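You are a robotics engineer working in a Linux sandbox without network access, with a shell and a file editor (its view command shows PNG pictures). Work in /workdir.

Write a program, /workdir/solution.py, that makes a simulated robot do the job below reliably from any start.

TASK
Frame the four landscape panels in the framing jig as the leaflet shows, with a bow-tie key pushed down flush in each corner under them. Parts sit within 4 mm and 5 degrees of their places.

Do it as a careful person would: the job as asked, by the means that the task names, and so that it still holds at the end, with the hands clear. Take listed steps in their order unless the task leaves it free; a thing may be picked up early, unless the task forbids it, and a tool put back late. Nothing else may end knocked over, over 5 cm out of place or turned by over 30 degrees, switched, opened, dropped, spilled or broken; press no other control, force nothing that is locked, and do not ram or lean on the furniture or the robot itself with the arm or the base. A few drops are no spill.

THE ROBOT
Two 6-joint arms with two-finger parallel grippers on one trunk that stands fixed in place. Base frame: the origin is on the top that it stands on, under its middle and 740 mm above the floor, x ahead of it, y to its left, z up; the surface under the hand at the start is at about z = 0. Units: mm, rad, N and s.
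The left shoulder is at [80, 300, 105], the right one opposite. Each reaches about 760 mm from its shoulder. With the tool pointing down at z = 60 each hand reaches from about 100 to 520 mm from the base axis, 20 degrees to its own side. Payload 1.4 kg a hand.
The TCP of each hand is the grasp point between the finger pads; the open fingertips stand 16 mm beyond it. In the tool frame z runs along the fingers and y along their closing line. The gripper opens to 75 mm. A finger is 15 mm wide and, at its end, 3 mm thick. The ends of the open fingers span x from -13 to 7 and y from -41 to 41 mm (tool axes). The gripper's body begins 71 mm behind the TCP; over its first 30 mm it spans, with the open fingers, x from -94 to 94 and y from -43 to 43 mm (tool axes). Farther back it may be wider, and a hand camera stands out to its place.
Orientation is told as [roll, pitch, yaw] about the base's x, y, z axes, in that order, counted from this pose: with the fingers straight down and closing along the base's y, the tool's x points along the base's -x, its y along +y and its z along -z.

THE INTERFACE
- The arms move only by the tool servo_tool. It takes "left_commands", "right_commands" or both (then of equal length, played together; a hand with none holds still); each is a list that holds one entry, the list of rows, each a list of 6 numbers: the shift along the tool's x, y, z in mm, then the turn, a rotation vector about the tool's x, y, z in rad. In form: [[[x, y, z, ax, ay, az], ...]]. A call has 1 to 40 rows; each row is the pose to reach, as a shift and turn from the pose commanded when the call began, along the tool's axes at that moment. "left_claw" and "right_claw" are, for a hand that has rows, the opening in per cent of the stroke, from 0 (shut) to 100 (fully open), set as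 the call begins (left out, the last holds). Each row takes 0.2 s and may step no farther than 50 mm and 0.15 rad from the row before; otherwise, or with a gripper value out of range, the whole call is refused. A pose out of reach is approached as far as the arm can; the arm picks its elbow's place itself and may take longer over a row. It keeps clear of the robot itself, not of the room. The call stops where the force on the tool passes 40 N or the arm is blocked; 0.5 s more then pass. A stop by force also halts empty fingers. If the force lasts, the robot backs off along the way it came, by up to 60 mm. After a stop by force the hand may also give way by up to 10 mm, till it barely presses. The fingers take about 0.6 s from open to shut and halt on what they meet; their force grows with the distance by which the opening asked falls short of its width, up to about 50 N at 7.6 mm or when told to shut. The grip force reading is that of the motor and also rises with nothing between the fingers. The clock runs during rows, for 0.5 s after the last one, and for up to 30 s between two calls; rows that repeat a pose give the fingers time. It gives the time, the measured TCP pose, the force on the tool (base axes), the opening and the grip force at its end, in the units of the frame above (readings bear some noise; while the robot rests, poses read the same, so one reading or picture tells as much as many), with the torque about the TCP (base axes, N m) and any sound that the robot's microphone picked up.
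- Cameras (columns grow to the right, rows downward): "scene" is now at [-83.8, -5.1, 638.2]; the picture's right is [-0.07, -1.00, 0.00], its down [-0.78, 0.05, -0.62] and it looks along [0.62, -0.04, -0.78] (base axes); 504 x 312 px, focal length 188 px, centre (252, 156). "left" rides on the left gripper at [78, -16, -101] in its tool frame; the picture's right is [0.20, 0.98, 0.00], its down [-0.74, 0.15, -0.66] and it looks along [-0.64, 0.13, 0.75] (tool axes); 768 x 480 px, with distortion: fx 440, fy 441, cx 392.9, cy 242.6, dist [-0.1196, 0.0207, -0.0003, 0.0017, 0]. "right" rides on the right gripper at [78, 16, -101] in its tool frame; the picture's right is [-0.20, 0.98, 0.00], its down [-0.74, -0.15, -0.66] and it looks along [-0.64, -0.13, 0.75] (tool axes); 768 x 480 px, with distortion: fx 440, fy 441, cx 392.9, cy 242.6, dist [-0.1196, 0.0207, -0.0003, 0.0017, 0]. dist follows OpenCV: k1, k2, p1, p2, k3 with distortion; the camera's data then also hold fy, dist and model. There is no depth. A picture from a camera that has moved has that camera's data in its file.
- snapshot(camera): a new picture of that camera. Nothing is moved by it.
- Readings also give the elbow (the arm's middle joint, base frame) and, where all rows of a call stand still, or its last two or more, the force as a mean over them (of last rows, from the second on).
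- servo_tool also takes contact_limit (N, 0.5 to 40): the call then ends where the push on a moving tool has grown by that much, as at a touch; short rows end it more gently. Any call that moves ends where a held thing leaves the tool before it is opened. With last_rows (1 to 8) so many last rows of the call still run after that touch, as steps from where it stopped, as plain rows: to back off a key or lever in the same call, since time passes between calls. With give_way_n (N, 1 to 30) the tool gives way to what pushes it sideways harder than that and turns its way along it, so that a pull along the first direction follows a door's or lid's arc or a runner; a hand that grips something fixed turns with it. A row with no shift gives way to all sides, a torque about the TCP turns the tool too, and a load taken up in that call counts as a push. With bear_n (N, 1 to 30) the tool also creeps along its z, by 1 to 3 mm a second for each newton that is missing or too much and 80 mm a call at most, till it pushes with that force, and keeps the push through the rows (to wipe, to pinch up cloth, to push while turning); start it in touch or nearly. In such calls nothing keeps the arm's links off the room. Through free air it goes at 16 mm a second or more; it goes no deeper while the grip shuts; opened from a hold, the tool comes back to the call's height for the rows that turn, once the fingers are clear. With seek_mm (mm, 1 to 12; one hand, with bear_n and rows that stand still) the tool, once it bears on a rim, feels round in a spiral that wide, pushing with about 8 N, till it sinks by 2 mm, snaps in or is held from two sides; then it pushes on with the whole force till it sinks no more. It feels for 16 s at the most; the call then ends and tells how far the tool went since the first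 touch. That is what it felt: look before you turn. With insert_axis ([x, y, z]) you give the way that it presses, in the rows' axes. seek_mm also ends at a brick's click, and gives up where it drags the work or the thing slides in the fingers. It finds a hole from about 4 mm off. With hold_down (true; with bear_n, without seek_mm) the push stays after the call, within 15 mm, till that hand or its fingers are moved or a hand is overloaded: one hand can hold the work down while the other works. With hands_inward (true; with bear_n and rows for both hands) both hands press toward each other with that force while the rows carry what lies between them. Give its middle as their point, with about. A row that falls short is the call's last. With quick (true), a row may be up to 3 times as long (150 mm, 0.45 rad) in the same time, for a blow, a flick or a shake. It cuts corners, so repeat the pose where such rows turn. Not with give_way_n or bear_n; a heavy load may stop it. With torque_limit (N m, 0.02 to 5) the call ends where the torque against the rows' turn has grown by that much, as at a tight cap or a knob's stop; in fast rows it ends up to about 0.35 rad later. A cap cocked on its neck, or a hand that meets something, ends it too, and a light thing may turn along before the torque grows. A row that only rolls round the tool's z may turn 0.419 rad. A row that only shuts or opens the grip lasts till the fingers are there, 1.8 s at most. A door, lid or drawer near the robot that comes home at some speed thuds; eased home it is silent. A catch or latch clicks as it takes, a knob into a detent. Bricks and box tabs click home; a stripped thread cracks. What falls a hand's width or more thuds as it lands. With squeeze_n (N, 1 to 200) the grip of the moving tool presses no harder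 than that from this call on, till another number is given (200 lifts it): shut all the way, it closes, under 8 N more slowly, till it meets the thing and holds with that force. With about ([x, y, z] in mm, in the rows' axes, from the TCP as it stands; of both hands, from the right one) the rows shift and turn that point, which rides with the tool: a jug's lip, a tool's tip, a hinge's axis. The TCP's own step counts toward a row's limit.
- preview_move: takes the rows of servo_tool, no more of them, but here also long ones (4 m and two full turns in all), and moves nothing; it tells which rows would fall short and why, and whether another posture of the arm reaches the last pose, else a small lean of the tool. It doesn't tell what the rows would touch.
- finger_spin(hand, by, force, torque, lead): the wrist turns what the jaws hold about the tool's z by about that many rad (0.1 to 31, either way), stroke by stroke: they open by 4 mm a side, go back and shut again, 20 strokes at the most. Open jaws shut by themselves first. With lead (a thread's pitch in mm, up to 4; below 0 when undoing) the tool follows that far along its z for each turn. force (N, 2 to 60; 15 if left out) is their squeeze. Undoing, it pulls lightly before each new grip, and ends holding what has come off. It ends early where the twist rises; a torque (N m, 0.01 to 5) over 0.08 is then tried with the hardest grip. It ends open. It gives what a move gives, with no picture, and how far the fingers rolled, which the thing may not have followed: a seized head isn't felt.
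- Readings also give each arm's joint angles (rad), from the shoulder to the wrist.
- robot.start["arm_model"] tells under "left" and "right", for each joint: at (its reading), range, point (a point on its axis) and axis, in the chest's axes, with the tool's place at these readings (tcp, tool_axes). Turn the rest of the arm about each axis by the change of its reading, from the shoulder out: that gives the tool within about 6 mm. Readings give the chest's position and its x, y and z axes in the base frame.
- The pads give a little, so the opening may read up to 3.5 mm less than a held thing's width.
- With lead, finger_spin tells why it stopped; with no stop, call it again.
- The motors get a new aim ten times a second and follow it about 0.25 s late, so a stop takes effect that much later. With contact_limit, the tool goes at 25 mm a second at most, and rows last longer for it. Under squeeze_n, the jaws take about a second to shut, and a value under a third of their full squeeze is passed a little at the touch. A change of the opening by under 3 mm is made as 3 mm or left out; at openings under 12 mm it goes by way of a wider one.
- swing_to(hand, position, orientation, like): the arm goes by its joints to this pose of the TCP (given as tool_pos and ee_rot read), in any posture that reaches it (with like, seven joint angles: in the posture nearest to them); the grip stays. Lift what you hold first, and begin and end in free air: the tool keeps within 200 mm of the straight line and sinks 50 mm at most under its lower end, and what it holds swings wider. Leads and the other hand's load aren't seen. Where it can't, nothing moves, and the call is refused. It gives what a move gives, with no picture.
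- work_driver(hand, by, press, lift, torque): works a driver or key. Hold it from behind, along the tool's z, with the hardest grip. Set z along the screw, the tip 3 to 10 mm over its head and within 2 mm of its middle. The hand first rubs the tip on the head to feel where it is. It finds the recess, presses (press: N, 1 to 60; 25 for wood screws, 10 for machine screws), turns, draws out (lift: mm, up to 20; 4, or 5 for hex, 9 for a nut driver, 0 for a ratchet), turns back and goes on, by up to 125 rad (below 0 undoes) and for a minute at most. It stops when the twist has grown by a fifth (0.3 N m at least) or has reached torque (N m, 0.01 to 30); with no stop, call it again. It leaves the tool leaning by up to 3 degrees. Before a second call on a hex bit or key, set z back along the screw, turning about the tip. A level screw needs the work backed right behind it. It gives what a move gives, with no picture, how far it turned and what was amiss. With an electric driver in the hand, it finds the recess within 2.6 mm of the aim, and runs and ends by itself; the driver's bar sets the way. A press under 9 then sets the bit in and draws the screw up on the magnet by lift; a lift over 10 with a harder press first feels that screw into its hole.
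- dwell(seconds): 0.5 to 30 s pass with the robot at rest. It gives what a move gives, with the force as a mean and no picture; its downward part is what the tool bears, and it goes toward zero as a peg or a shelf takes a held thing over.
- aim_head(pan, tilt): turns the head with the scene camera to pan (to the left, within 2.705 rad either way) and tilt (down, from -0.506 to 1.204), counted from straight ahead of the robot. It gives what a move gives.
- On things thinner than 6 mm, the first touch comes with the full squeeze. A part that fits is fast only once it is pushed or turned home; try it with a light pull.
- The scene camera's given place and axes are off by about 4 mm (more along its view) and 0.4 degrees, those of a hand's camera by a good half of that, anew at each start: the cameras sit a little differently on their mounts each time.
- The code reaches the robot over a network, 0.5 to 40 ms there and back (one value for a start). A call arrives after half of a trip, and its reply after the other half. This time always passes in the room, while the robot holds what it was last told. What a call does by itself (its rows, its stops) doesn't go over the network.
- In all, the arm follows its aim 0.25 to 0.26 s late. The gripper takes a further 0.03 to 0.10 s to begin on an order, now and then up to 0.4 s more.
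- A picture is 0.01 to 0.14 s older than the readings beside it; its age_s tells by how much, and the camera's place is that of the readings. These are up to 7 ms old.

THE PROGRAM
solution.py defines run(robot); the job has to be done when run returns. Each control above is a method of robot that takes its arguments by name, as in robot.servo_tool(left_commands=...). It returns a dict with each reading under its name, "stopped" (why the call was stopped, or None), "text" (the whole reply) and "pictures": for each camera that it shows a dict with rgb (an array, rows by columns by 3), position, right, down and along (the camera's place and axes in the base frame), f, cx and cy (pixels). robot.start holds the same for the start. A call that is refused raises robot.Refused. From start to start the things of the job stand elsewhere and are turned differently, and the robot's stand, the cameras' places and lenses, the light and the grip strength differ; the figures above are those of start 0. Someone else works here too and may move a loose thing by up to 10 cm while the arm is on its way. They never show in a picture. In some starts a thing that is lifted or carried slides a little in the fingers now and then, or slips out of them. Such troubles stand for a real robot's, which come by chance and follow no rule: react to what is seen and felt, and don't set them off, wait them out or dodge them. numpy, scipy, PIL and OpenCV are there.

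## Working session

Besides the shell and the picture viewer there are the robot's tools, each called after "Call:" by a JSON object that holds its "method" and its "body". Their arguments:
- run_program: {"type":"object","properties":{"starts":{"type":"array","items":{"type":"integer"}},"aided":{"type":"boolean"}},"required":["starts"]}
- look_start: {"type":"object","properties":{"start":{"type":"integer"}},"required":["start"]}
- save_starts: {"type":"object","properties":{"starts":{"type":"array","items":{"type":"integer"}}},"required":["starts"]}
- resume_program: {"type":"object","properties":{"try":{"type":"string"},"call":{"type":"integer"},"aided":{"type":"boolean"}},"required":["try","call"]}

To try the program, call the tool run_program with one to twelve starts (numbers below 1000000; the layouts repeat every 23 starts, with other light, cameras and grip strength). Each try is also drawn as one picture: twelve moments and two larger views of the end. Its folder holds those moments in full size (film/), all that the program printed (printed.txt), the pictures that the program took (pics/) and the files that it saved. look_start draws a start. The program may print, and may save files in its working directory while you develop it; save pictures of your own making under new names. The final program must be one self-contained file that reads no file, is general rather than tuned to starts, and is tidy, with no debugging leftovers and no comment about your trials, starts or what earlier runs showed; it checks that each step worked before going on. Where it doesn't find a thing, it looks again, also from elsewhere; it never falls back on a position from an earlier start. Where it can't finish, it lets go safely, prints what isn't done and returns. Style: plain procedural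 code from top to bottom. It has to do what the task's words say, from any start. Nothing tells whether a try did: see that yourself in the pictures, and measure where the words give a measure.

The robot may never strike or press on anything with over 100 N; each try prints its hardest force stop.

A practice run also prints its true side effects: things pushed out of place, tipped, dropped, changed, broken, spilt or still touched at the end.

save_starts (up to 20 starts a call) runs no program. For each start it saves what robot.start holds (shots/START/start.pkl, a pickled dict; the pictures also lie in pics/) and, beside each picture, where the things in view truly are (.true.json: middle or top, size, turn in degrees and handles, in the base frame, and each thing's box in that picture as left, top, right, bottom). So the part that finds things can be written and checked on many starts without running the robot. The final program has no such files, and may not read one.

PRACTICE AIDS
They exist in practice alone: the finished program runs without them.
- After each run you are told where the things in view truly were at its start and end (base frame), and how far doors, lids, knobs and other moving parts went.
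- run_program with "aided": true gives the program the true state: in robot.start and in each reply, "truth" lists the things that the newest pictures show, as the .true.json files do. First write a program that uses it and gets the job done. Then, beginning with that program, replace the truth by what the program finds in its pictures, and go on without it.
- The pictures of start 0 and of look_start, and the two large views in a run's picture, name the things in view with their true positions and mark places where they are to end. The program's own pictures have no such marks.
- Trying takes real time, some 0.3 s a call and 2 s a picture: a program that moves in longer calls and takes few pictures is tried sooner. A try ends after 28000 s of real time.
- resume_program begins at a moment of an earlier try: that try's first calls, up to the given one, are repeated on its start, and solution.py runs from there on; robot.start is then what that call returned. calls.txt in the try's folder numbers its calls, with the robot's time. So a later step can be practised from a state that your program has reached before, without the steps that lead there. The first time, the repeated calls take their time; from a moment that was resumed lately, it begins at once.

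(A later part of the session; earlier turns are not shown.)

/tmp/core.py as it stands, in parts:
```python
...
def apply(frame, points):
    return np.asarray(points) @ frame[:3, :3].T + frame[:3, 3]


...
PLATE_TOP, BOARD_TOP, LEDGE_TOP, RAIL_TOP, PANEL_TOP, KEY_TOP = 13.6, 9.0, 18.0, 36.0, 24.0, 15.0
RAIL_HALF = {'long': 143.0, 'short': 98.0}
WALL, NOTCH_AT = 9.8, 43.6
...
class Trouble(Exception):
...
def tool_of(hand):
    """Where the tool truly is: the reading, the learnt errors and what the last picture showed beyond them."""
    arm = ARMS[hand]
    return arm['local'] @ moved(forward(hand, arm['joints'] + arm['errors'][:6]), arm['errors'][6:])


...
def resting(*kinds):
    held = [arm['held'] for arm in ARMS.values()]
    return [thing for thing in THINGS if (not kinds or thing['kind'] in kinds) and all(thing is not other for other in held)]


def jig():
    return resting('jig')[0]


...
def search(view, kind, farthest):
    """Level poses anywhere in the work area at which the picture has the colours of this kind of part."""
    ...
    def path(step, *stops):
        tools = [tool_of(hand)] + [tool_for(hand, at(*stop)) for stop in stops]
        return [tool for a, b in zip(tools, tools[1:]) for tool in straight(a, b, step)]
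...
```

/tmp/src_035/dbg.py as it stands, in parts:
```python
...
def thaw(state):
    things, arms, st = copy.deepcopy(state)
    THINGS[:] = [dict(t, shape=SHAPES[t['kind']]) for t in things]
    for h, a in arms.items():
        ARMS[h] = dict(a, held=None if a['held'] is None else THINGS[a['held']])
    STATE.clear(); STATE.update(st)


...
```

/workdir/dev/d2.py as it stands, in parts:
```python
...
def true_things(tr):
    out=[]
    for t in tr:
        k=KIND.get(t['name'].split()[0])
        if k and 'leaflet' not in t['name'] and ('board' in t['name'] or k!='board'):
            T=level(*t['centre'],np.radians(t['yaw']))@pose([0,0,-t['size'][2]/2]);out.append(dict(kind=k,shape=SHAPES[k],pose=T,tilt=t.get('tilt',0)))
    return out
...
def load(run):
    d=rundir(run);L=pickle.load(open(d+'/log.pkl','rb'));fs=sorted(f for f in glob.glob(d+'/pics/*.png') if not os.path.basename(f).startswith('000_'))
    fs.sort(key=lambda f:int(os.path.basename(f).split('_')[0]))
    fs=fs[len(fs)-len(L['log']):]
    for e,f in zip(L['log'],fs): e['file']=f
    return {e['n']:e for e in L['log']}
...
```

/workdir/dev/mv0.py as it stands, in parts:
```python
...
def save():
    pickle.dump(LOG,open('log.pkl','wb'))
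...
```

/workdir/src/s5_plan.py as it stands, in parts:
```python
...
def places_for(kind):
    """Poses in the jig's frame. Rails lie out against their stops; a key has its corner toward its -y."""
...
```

```bash
cd /workdir && sed -n '1,/^def advance/p' src/s8_task.py; sed -n 1,30p src/s5_plan.py; grep -n "KEY_" src/s1_geom.py | head -20
```

```text
# ---------------------------------------------------------------- the three kinds of joint

def jostled():
    """Work on the frame may have shifted the rails between their blocks."""
    for rail in resting(*RAIL_HALF):
        loosen(rail, DRIFT * 0.8 * rail['placed'])


def seat_rail(robot, hand, place, option):
    """Lowers the rail between the blocks, sets it against its stops and centres it along them.

    A long rail comes down well inside the blocks. A short one comes down outside the long rails and is drawn in to their mitres."""
    kind = ARMS[hand]['held']['kind']

    def at(along, inward, height):
        return jig()['pose'] @ place @ pose([along, inward, height])

    def path(step, *stops):
        tools = [tool_of(hand)] + [tool_for(hand, at(*stop)) for stop in stops]
        return [tool for a, b in zip(tools, tools[1:]) for tool in straight(a, b, step)]
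    start, top = (4, 22) if kind == 'long' else (-4, 44)
    for attempt in range(3):
        inward, swing = (4 if kind == 'long' else 1) + 2.5 * attempt, 2.5 * attempt
        line_up_over(robot, hand, lambda: at(0, start, top), (1.4, 1.7))
        glide(robot, hand, path(7, (0, start, 17)))
        ease(robot, hand, path(2.5, (0, inward, 15), (swing, inward, 11), (-swing, inward, 7), (0, inward, 1.5)), -1.5 * UP)
        jostled()
        check_hold(robot, hand)
        height = offset_of(held_pose(hand), place)[2]
        if height < 5:
            break
        start -= 2.5 * (height > 15.5)
        slide(robot, hand, raised(tool_of(hand), max(top - height, 3)), 7)
    else:
        raise Trouble('the %s rail does not go down between the blocks' % kind)
    for _ in range(4):
        ease(robot, hand, path(1.5, (0, -1, 1.5)), -0.8 * at(0, 0, 0)[:3, 1])
        ease(robot, hand, path(1.5, (0, -1, -1.5)), -0.8 * at(0, 0, 0)[:3, 1])
        jostled()
        rail = release(robot, hand, 20)
        look(robot, hand, rail)
        miss = offset_of(rail['pose'], place)
        if not rail['seen'] or abs(miss[0]) < 0.5 and abs(miss[1]) + 100 * abs(miss[5]) < 1.0:
            break
        close_on(robot, hand, rail, option)
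    if ARMS[hand]['held'] is not None:
        release(robot, hand, 20)
    return rail


def seat_of(place):
    """Where the two notches of a corner meet, going by the rails as they were last seen."""
    nominal, halves = jig()['pose'] @ place, []
    for rail in resting(*RAIL_HALF):
        inset = NOTCH_AT / 2 ** 0.5
        ends = apply(rail['pose'], [(end * (RAIL_HALF[rail['kind']] - inset), inset - 24, LEDGE_TOP - KEY_TOP) for end in (1, -1)])
        halves += [end for end in ends if np.linalg.norm(end - nominal[:3, 3]) < 8]
    return pose(np.mean(halves, axis=0), nominal[:3, :3]) if len(halves) == 2 else nominal


def over_seat(hand, place):
    """Where the lowest edge of the fingertips is, counted from the top of a key that is flush at this place."""
    tips = apply(tool_of(hand), [(x, 0, FINGER_TIP - 0.7) for x in (-5.8, 6.1)])
    return np.average(tips, axis=0, weights=np.exp(tips[0, 2] - tips[:, 2])) - apply(seat_of(place), KEY_TOP * UP)


def feel_way_in(robot, hand, place, inset, push):
    """Dips one corner of the key into the long rail's notch, slides it to the notch's end, then to its outer side, and rights it."""
    stops = np.array([  # rows; place along, outward and up; dip and tip; force along, outward and down
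        (0, -inset, -2.5, KEY_TOP + 3, KEY_DIP, KEY_TIP, 0, 0, 0),
        (4, -inset, -2.5, KEY_TOP - 3, KEY_DIP, KEY_TIP, 0, 0, 1.2),
        (2, -inset, -2.5, KEY_TOP - 3, KEY_DIP, KEY_TIP, 0, 0, 1.2),
        (4, 1, -2.5, KEY_TOP - 3, KEY_DIP, KEY_TIP, push, 0, 1.2),
        (1, 1, -2.5, KEY_TOP - 3, KEY_DIP, KEY_TIP, push, 0, 1.2),
        (5, 1, -2.5, KEY_TOP - 2.5, KEY_DIP, 0, push, 0, 1.2),
        (4, 0.3, 1, KEY_TOP - 3.5, KEY_DIP, 0, 0, push, 1.2),
        (2, 0.3, 1, KEY_TOP - 3.5, KEY_DIP, 0, 0, push, 1.2),
        (8, 0, 1, KEY_TOP - 5, 0, 0, 0, push, 3)])
    steps, side = np.vstack([np.linspace(a[1:], b[1:], int(b[0]) + 1)[1:] for a, b in zip(stops, stops[1:])]), side_of(place)
    line_up_over(robot, hand, lambda: seat_of(place) @ key_entry(side, *stops[0, 1:6]), (1.3, 1.5))
    seat = seat_of(place)
    ease(robot, hand, [tool_for(hand, seat @ key_entry(side, *step[:5])) for step in steps], steps[:, 5:] * [side, -1, -1] @ seat[:3, :3].T)
    jostled()


def insert_key(robot, hand, place):
    """Lets the key go once it is in its notches. One that stays on the ledge tells how to push next time, and how it sits in the hand."""
    key, push = ARMS[hand]['held'], 1.5

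    def offset():
        return (inverse(seat_of(place)) @ held_pose(hand))[:3, 3]
    for inset in (3, 3.5, 2.5, 4, 2, 3):
        feel_way_in(robot, hand, place, inset, push)
        beyond = offset()[:2] * [side_of(place), -1]
        for force, swing in ((2, 0), (4, 2), (8, 3)):
            low = offset()[2] - np.clip(over_seat(hand, place)[2], 0, 2.5)
            stops = [seat_of(place) @ pose([0, swing * step, low]) for step in (1, 1, -1, -1, 0, 0)[-6 if swing else -2:]]
            ease(robot, hand, [tool_for(hand, stop) for stop in stops], -force * UP)
            check_hold(robot, hand)
            if offset()[2] < KEY_TOP - 4.5 and (over_seat(hand, place)[2] < 2.3 or force > 4):
                return release(robot, hand, 6)
            if offset()[2] > KEY_TOP - 3 and swing:
                break
        push = np.clip(push - 0.8 if beyond.max() > 2 else push + 0.8 if beyond.min() < -1 else 1.5, 0.3, 3)
        ray = key['grip'][:3, 3] - ARMS[hand]['mount'][:3, 3]
        key['grip'] = moved(key['grip'], ray * np.clip(KEY_TOP - offset()[2], -2, 2) / (tool_of(hand)[2, :3] @ ray))
        slide(robot, hand, raised(tool_of(hand), 8), 4)
    raise Trouble('the key does not go into its notches')


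def seat_key(robot, hand, place, option):
    """Puts the key in, then pushes on its top with the fingertips until they are level with the ledge."""
    key = insert_key(robot, hand, place)
    put(key, seat_of(place), [0.2, 0.2, 0.2, 0.005, 0.005, 0.005])
    flush = moved(tool_of(hand), -over_seat(hand, place))
    slide(robot, hand, raised(flush, 11), 4)
    set_fingers(robot, hand, 13)
    for force in (0, 0, 0, 3, 8, 14, 20, 26):
        ease(robot, hand, [raised(flush, max(over_seat(hand, place)[2] - 4, 0))] * 2, -force * UP)
        if force:
            look(robot, hand)
            if over_seat(hand, place)[2] < 1.1 + force / 14:
                return key
    forget(key)
    STATE['lost_at'] = key['pose'][:3, 3]
    raise Trouble('the key does not go down flush')


def seat_panel(robot, hand, place, option):
    """Lowers the panel onto the pointed pegs, which centre it."""
    def at(height):
        return jig()['pose'] @ place @ pose([0, 0, height])
    for _ in range(3):
        line_up_over(robot, hand, lambda: at(20), (1.0, 1.0))
        ease(robot, hand, straight(tool_of(hand), tool_for(hand, at(-2.5)), 3))
        check_hold(robot, hand)
        if offset_of(held_pose(hand), place)[2] < 5.5:
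            return release(robot, hand, 7)
        slide(robot, hand, raised(tool_of(hand), 12), 4)
    raise Trouble('the panel does not go down on its pegs')


# ---------------------------------------------------------------- the job

def loose_parts(kind):
    return [part for part in resting(kind) if not part['placed']]


def find(robot, kind):
    """Looks for a lost part where it was last. If none is at hand then, looks with the head camera and all over the table."""
    point, lacking = STATE.pop('lost_at', None), missing(kind)
    if point is not None and lacking:
        near, far = sorted(SIDE, key=lambda hand: np.linalg.norm(point - arm_base(hand)))
        for hand, aside in ((near, 0), (near, 0.7), (near, -0.7), (far, 0)):
            if missing(kind) >= lacking:
                inspect(robot, hand, point, 280, aside)
    if not loose_parts(kind):
        STATE['searches'] += 1
        if kind != 'key':
            survey(robot)
    for hand, spot in LOOKOUTS:
        if not loose_parts(kind):
            inspect(robot, hand, spot, 340, (-0.6, 0.6, 0)[STATE['searches'] % 3])
    if not loose_parts(kind):
        raise Trouble('no %s part can be found' % kind)


def advance(robot, kind):

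# ---------------------------------------------------------------- choosing grips

KEY_HOLD, KEY_RELEASE, KEY_DIP, KEY_TIP = 6.5, 8.0, 0.2, 0.11
KEY_ALIASES = [moved(np.eye(4), twist=np.pi * axis, about=KEY_TOP / 2 * UP) for axis in np.r_[np.zeros((1, 3)), np.eye(3)]]


def grip_at(point, yaw, pitch):
    """The part's pose in the tool frame when the fingertips are at this point of it."""
    return inverse(tool_pose(point, yaw, pitch) @ pose([0, 0, -FINGER_TIP]))


def grips_for(kind):
    """The ways to hold a part squarely, each with its span between the pads and a cost."""
    options = []
    for flip, pitch in itertools.product((0, np.pi), (0.45, 0.3) * (kind == 'key') + (0.15, 0.0, -0.15, -0.3, -0.45, -0.6)):
        cost = abs(pitch + 0.18) * 2
        if kind in RAIL_HALF:
            options += [dict(grip=grip_at([along, WALL / 2 - 24, RAIL_TOP - 12], flip, pitch), span=WALL, cost=cost + abs(along) / 25)
                        for along in (0, 18, -18, 36, -36)]
        elif kind == 'key':
            height = KEY_TOP - KEY_HOLD + 6 * abs(np.sin(pitch))
            options += [dict(grip=grip_at([0, aside, height], flip + np.pi / 2, pitch), span=24, cost=cost / 2 + abs(aside) / 5)
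                        for aside in (0, 2.5, -2.5)]
        else:
            options += [dict(grip=grip_at([0, along, PANEL_TOP - 11], flip + np.pi / 2, pitch), span=50, cost=cost + abs(along) / 25)
                        for along in (0, 18, -18, 36, -36)]
    return options


141:PLATE_TOP, BOARD_TOP, LEDGE_TOP, RAIL_TOP, PANEL_TOP, KEY_TOP = 13.6, 9.0, 18.0, 36.0, 24.0, 15.0
158:PLATE_COLOUR, BOARD_COLOUR, KEY_COLOUR = (68, 70, 74), (72, 96, 84), (22, 22, 22)
278:    outline, low, high = [(11.75, 6.72), (0, 3.76), (-11.75, 6.72), (-11.75, -6.72), (0, -3.76), (11.75, -6.72)], 0.33, KEY_TOP - 0.33
280:    return make_shape(solids, prism_edges(prism(outline, low, high)), [(filling(solids, 150), KEY_COLOUR)], 5)
```

```bash
cd /workdir && python3 - <<'E'
from PIL import Image, ImageDraw
P='runs/035_start105/pics/'
items=[('378_right',(375,190)),('385_right',(408,213)),('388_right',(392,88)),('390_right',(392,203)),('393_right',(394,192)),('396_left',(398,55)),('400_right',(386,197)),('402_right',(393,187)),('409_right',(386,193)),('414_left',(406,55)),('431_right',(398,103)),('474_left',(404,55))]
im=Image.new('RGB',(4*400,3*400))
for i,(n,(x,y)) in enumerate(items):
    t=Image.open(P+n+'.png').crop((x-50,y-50,x+50,y+50)).resize((400,400),Image.BICUBIC).point(lambda v:int(255*(v/255)**0.6)); ImageDraw.Draw(t).text((3,3),n,fill='red'); im.paste(t,(i%4*400,i//4*400))
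im.save('pics/m1.png')
E
cat dev/e60.py | head -60
```

```text
plain_bring = bring


def bring(robot, kind):
    rng = np.random.default_rng(int(abs(robot.start['left_tool_pos'][0]) * 10))
    if rng.integers(4) == 0 and kind == ['short', 'key', 'yellow'][rng.integers(3)]:
        shift, before = np.r_[rng.uniform(-50, 50, 2), 0], jig()['pose']
        say('PRINT', 'FAKE shift', shift)
        for thing in framework():
            thing['pose'] = moved(thing['pose'], shift, 0.05 * UP, before[:3, 3])
    plain_bring(robot, kind)


wrap_fn('follow_jig', lambda r, robot: say('PRINT', 'FOLLOW', jig()['pose'][:2, 3].round()))
wrap_fn('regain_command', lambda r, robot, hand: say('PRINT', 'REGAIN'))
wrap_fn('size_up', lambda r, view, hand, key: say('   size', r, np.array(key['heights']), 'z %.1f' % middle_of(key)[2]))
wrap_fn('feel_way_in', lambda r, robot, hand, place, inset, push: say('FEEL', inset, push))
```

View /workdir/pics/m1.png

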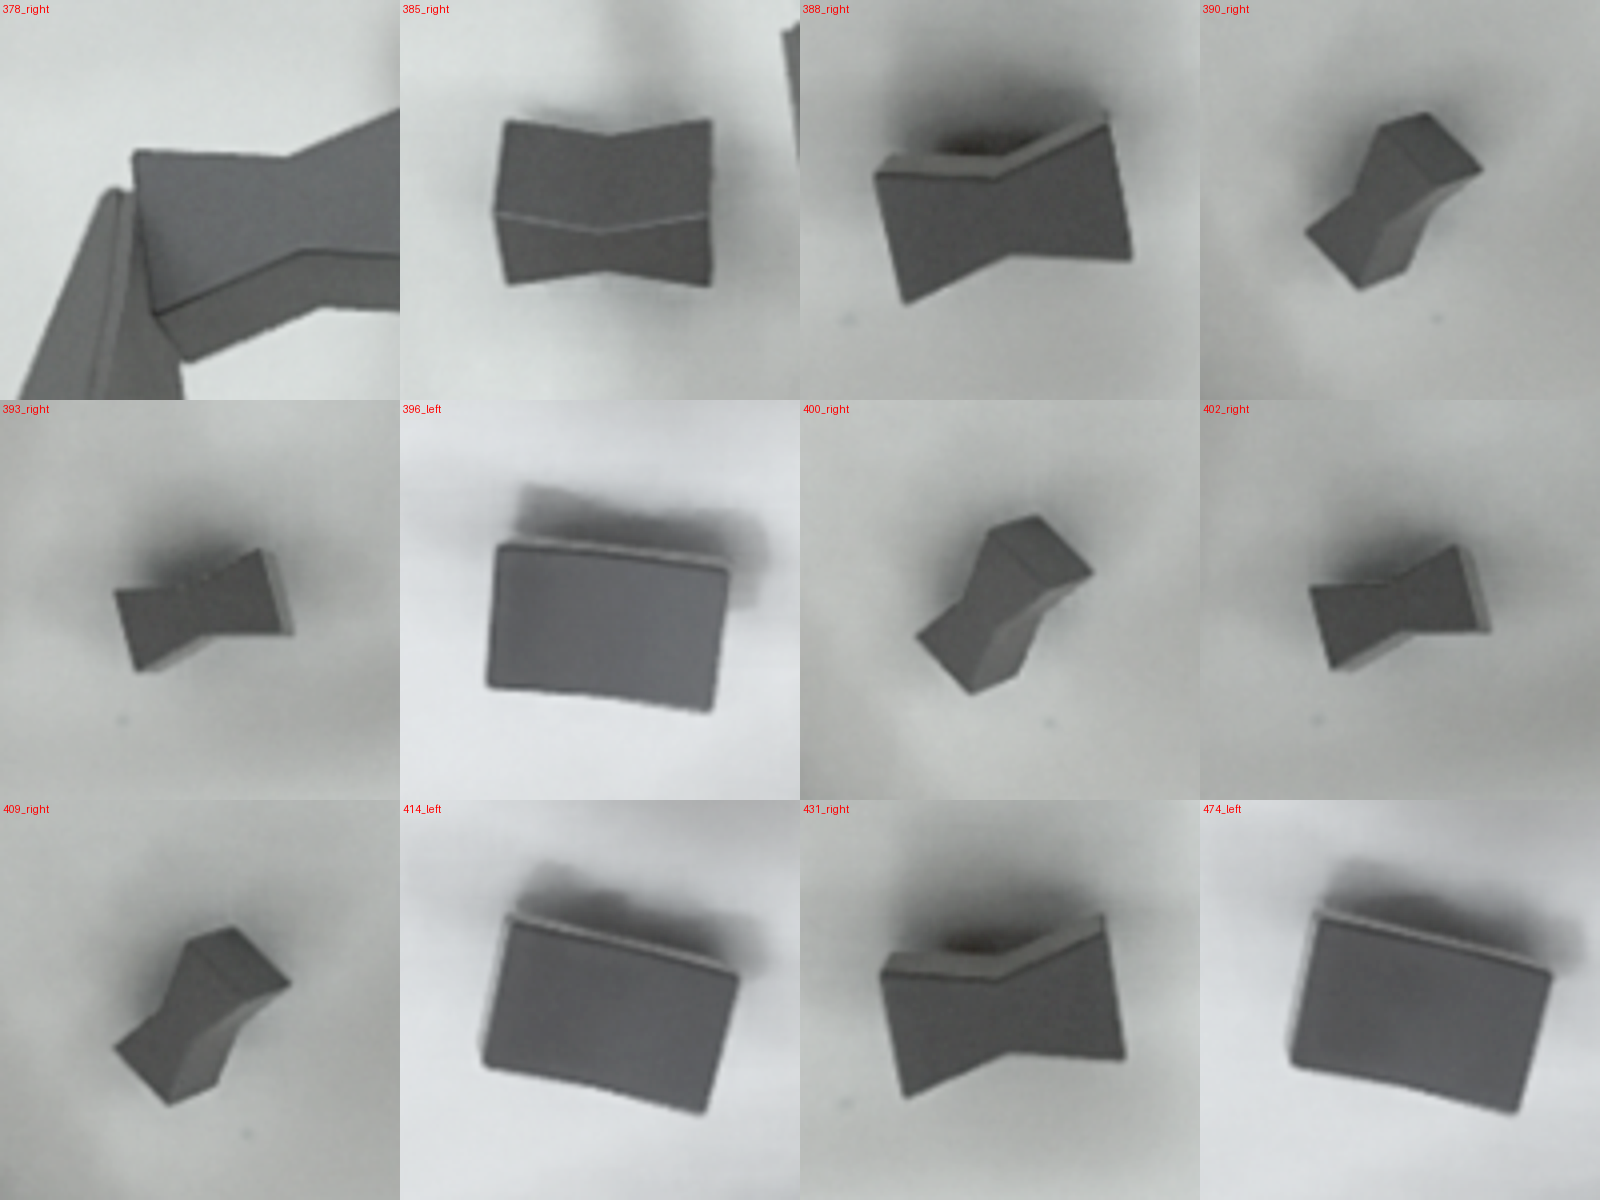

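```bash
cd /workdir && python3 - <<'E'
from PIL import Image, ImageDraw
import glob
fs=sorted(glob.glob('runs/035_start105/pics/*.png'))
fs=[f for f in fs if 130<=int(f.split('/')[-1][:3])<=352]
print(len(fs))
fs=fs[::2][:36]
W,H=270,200
im=Image.new('RGB',(W*6,H*6))
for i,f in enumerate(fs):
    t=Image.open(f).crop((150,20,636,380)).resize((W,H)).point(lambda v:int(255*(v/255)**0.7)); ImageDraw.Draw(t).text((3,3),f.split('/')[-1],fill='red'); im.paste(t,(i%6*W,i//6*H))
im.save('pics/m1.png')
E
```

```text
68
```

View /workdir/pics/m1.png

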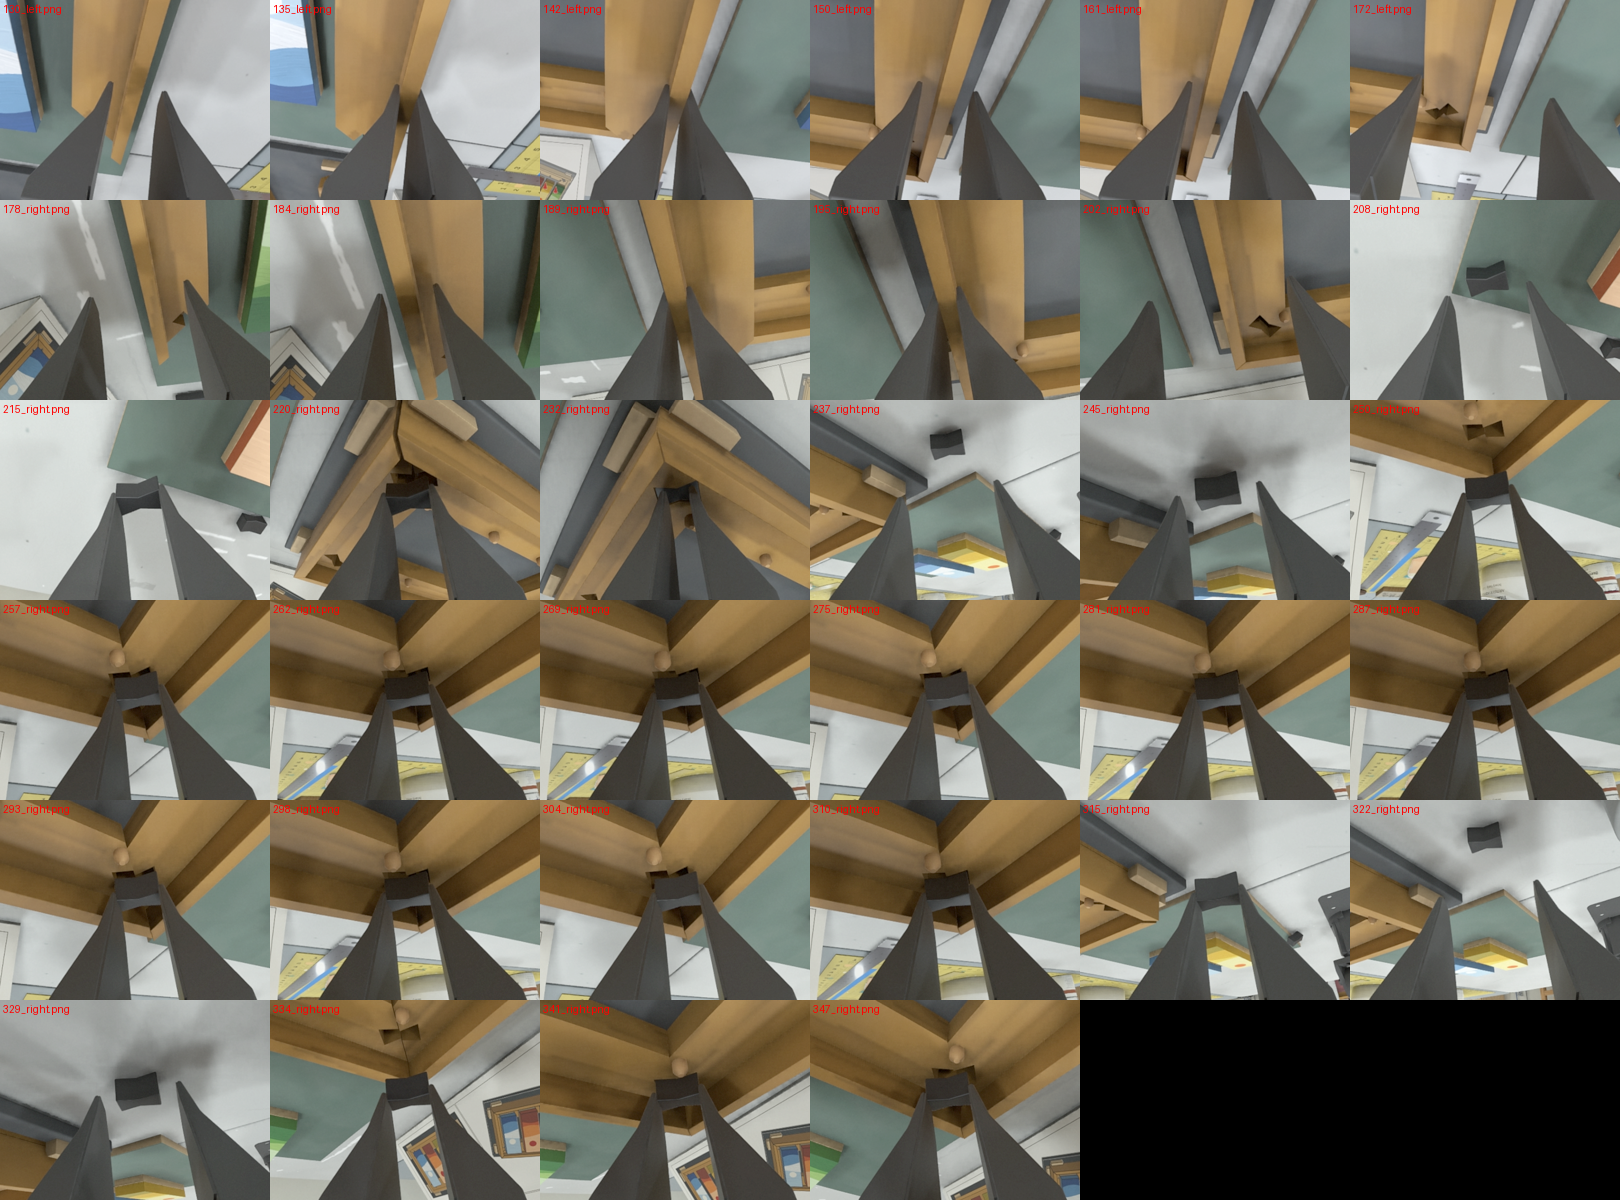

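```bash
cd /workdir && ls runs/035_start105/pics/*.png | awk -F/ '{print $NF}' | awk -F_ '$1>=140 && $1<=315' | tr '\n' ' '; python3 - <<'E'
from PIL import Image, ImageDraw
import glob
P='runs/035_start105/pics/'
def f(n): return sorted(glob.glob(P+'%03d_*.png'%n))
ns=[int(x.split('/')[-1][:3]) for x in sorted(glob.glob(P+'*.png'))]
sel=[150,172,250,[n for n in ns if n>250][0],257,310]
im=Image.new('RGB',(3*520,2*520))
for i,n in enumerate(sel):
    box=(260,100,520,360) if n<200 else (270,20,530,280)
    t=Image.open(f(n)[0]).crop(box).resize((520,520),Image.BICUBIC).point(lambda v:int(255*(v/255)**0.6)); ImageDraw.Draw(t).text((3,3),str(n),fill='red'); im.paste(t,(i%3*520,i//3*520))
im.save('pics/m1.png')
E
for r in 031 032 033 034; do grep -c "does not go into" runs/${r}_*/dbg.txt | grep -v ":0"; done
```

```text
142_left.png 145_left.png 150_left.png 155_left.png 161_left.png 166_left.png 172_left.png 174_left.png 178_right.png 182_right.png 184_right.png 187_right.png 189_right.png 192_right.png 195_right.png 199_right.png 202_right.png 205_right.png 208_right.png 212_right.png 215_right.png 218_right.png 220_right.png 223_right.png 232_right.png 235_right.png 237_right.png 242_right.png 245_right.png 248_right.png 250_right.png 253_right.png 257_right.png 260_right.png 262_right.png 265_right.png 269_right.png 271_right.png 275_right.png 279_right.png 281_right.png 284_right.png 287_right.png 289_right.png 293_right.png 295_right.png 298_right.png 300_right.png 304_right.png 308_right.png 310_right.png 313_right.png 315_right.png runs/031_start0/dbg.txt:3
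runs/031_start11/dbg.txt:2
runs/031_start14/dbg.txt:1
runs/031_start2/dbg.txt:2
runs/031_start4/dbg.txt:1
0
runs/033_start0/dbg.txt:1
runs/033_start10/dbg.txt:2
runs/033_start14/dbg.txt:1
runs/033_start18/dbg.txt:4
runs/033_start22/dbg.txt:1
runs/034_start21/dbg.txt:1
runs/034_start6/dbg.txt:4
```

View /workdir/pics/m1.png

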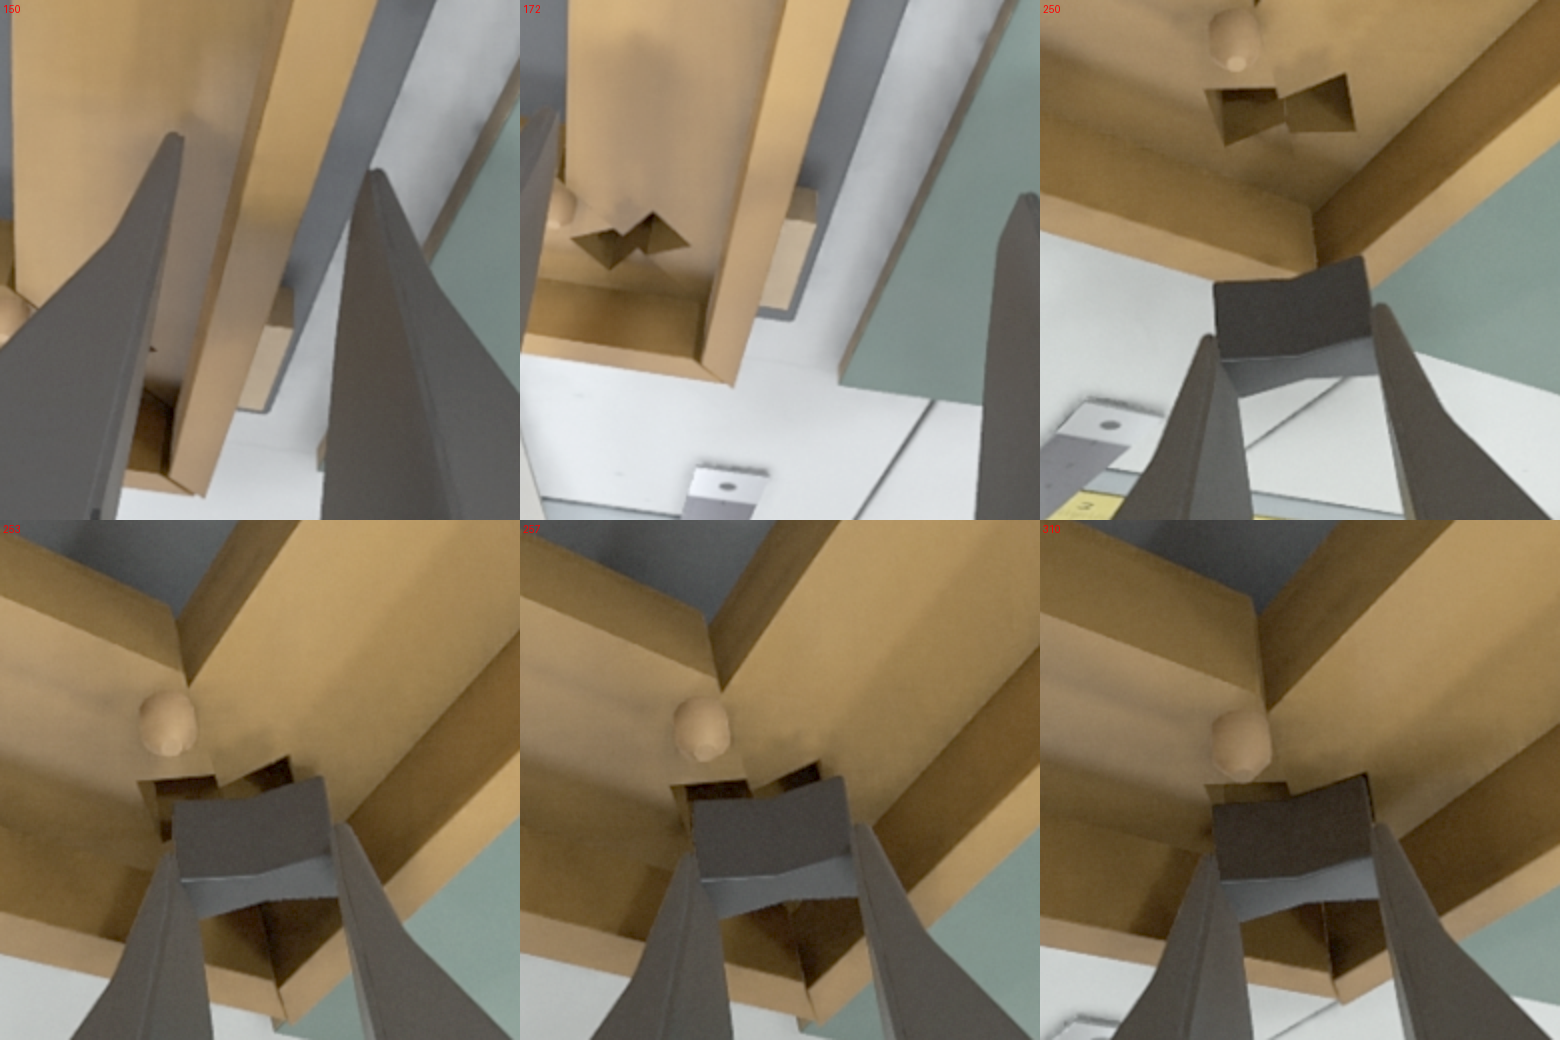

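```bash
cd /workdir && cat > /tmp/t3.py <<'E'
exec(open('/workdir/dev/d2.py').read())
import re
def ends(kind,T):
    inset=NOTCH_AT/2**.5
    return apply(T,[(e*(RAIL_HALF[kind]-inset),inset-24,LEDGE_TOP-KEY_TOP) for e in (1,-1)])
def mism(rails,nominal):
    h={}
    for k,T in rails:
        for e in ends(k,T):
            if np.linalg.norm((e-nominal[:3,3])[:2])<9: h[k]=e
    if len(h)<2: return None
    return ((h['short']-h['long'])@nominal[:3,:3])[:2]
for run in sorted(glob.glob('/workdir/runs/034_*')):
    name=os.path.basename(run)
    try: L=pickle.load(open(run+'/log.pkl','rb'))['log']
    except Exception: continue
    L={e['n']:e for e in L}
    lines=open(run+'/dbg.txt').read().splitlines()
    last=None; eps=[]
    for l in lines:
        m=re.search(r' look (\d+)',l)
        if m: last=int(m.group(1))
        if ' PLAN key' in l: eps.append(dict(n=None,c=0))
        if ' FEEL' in l and eps:
            eps[-1]['c']+=1
            if eps[-1]['n'] is None: eps[-1]['n']=last
    out=[]
    for ep in eps:
        if ep['n'] is None or ep['n'] not in L: continue
        thaw(L[ep['n']]['state'])
        hand=L[ep['n']]['camera']; p=tool_of(hand)[:3,3]
        nominal=min((jig()['pose']@q for q in places_for('key')),key=lambda q:np.linalg.norm(q[:3,3]-p))
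        e=mism([(r['kind'],r['pose']) for r in resting(*RAIL_HALF)],nominal)
        tt=true_things(L[ep['n']]['truth'] or [])
        J=[t for t in tt if t['kind']=='jig']
        tr=None
        if J:
            n2=min((J[0]['pose']@q for q in places_for('key')),key=lambda q:np.linalg.norm(q[:3,3]-p))
            tr=mism([(t['kind'],t['pose']) for t in tt if t['kind'] in RAIL_HALF],n2)
        out.append('%d:%s/%s'%(ep['c'],'-' if e is None else '%.1f'%e[1],'-' if tr is None else '%.1f'%tr[1]))
    print(name,'  '.join(out))
print(L[max(L)]['truth'][:2])
E
timeout 250 python3 /tmp/t3.py; for s in 19 11 18 10 14 3 8 12 21; do echo -n "$s: "; awk '/PLAN (long|short)/{if(n!="")printf "%s ",n; n=0} /\| off.*/{ if($0 ~ /look/) n++ } /PLAN key/{printf "%s",n; exit}' runs/034_start$s/dbg.txt; echo; done; sed -n '/^def ease/,/^def /p;/^def settle/,/^def /p;/^def send/,/^def /p' src/s4_move.py
```

```text
034_start10 2:-0.8/-0.7  1:0.2/-0.7  1:-0.6/-1.6
034_start11 1:-0.3/0.7  1:1.9/-0.3  1:-0.6/0.4  1:-0.3/0.9
034_start12 1:-0.8/-0.7  1:0.1/0.7  1:0.1/0.0  1:0.3/0.0
034_start14 1:0.5/0.0  1:-0.2/-0.7  1:1.7/0.7  1:0.2/0.7
034_start18 1:0.5/1.0  3:-0.9/-1.6  1:-1.8/0.1  1:0.1/-0.4
034_start19 1:-0.3/-0.7  1:0.6/0.0  1:0.4/-0.0  1:1.5/0.7
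034_start21 1:0.5/0.0  1:-0.5/-0.7  1:0.4/0.7  6:0.0/0.7  1:0.0/0.0
034_start3 1:0.7/0.7  1:1.1/0.7  1:-1.0/-1.4  1:0.4/-0.0
034_start6 1:-0.4/-1.4  6:-0.0/0.7  1:-0.5/0.7  6:-0.0/0.7  6:-0.0/0.7  6:-0.0/0.7
034_start7 1:0.1/2.1  1:-0.6/-0.7  1:-0.5/1.4  1:-0.1/1.4  1:-3.3/2.1  1:-3.4/3.3
034_start8 1:-0.3/-0.7  1:-1.4/-1.4  1:-0.2/-0.0  1:0.0/0.0
034_start9 
[{'name': 'framing jig', 'centre': [315.0, -150.0, 13.0], 'size': [324.0, 234.0, 26.0], 'yaw': -90.0, 'tilt': 0, 'foot_top_z': [0.0, 26.0]}, {'name': 'long frame rail', 'centre': [390.0, -149.0, 32.0], 'size': [286.0, 48.0, 36.0], 'yaw': 90.0, 'tilt': 0, 'foot_top_z': [14.0, 50.0]}]
19: 2 5 5 2
11: 4 5 5 3
18: 2 2 2 5
10: 3 5 5 0 2
14: 5 5 3 5
3: 4 2 3 5
8: 5 2 5 0 2
12: 3 4 5 5 0 6
21: 0 9 2 0 0 2 7 5
def send(robot, hand, poses, width):
    """One call of the tool that moves the arm. Tells whether all its poses were within reach."""
    arm = ARMS[hand]
    steps = [inverse(arm['command']) @ step for step in poses]
    claw = {} if width is None else {hand + '_claw': float(np.clip(width / 0.75, 0, 100))}
    reply = robot.servo_tool(**{hand + '_commands': [[np.r_[step[:3, 3], turn_of(step)].tolist() for step in steps]]}, **claw)
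    note_reading(reply)
    short = any('hand out of reach' in name for name in reply)
    arm['command'] = read_pose(reply, hand) if short or reply['stopped'] else poses[-1]
    arm['adrift'] = (arm['adrift'] or short) and not reply['stopped']
    if reply['stopped']:
        if 'left the tool' in reply['stopped'] and arm['held'] is not None:
            lose(hand)
        raise Trouble('the %s arm was stopped: %s' % (hand, reply['stopped']))
    return not short


def play(robot, hand, rows, width=None):
def settle(robot, hand, tool, within=1.0, tries=3):
    """Shakes the joints out of their friction at a pose in free air, and learns how far they sag there."""
    arm, target = ARMS[hand], motor_joints(hand, tool)
    approach = [motor_joints(hand, step) + arm['lag'] for step in straight(tool_of(hand), tool, 15)[:-1]]
    for gain in (0.7, 0.5, 0.4, 0.4, 0.4)[:tries]:
        play(robot, hand, approach + list(target + arm['lag'] + SHAKE))
        approach = []
        arm['lag'] = arm['lag'] + gain * (target - arm['joints'])
        if abs(arm['lag']).max() > 0.04:
            regain_command(robot, hand)
        elif np.linalg.norm(tips_of(tool) - tips_of(tool_of(hand))) < within:
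            break


def strain_for(hand, force):
def ease(robot, hand, poses, force=(0, 0, 0)):
    """Follows poses in touch with something, trembling so that neither the joints nor the parts stick."""
    rows = np.array([motor_joints(hand, tool) for tool in poses])
    lead = np.clip(np.diff(rows, axis=0, prepend=rows[:1]), -STICTION, STICTION)
    rows += ARMS[hand]['lag'] + strain_for(hand, np.array(force, float))
    tremble = np.outer(1.35 * (-1.0) ** np.arange(len(rows), 0, -1), TREMBLE)
    play(robot, hand, np.r_[rows + lead + tremble, rows[-1] + SHAKE[4:]])


def set_fingers(robot, hand, width):
```

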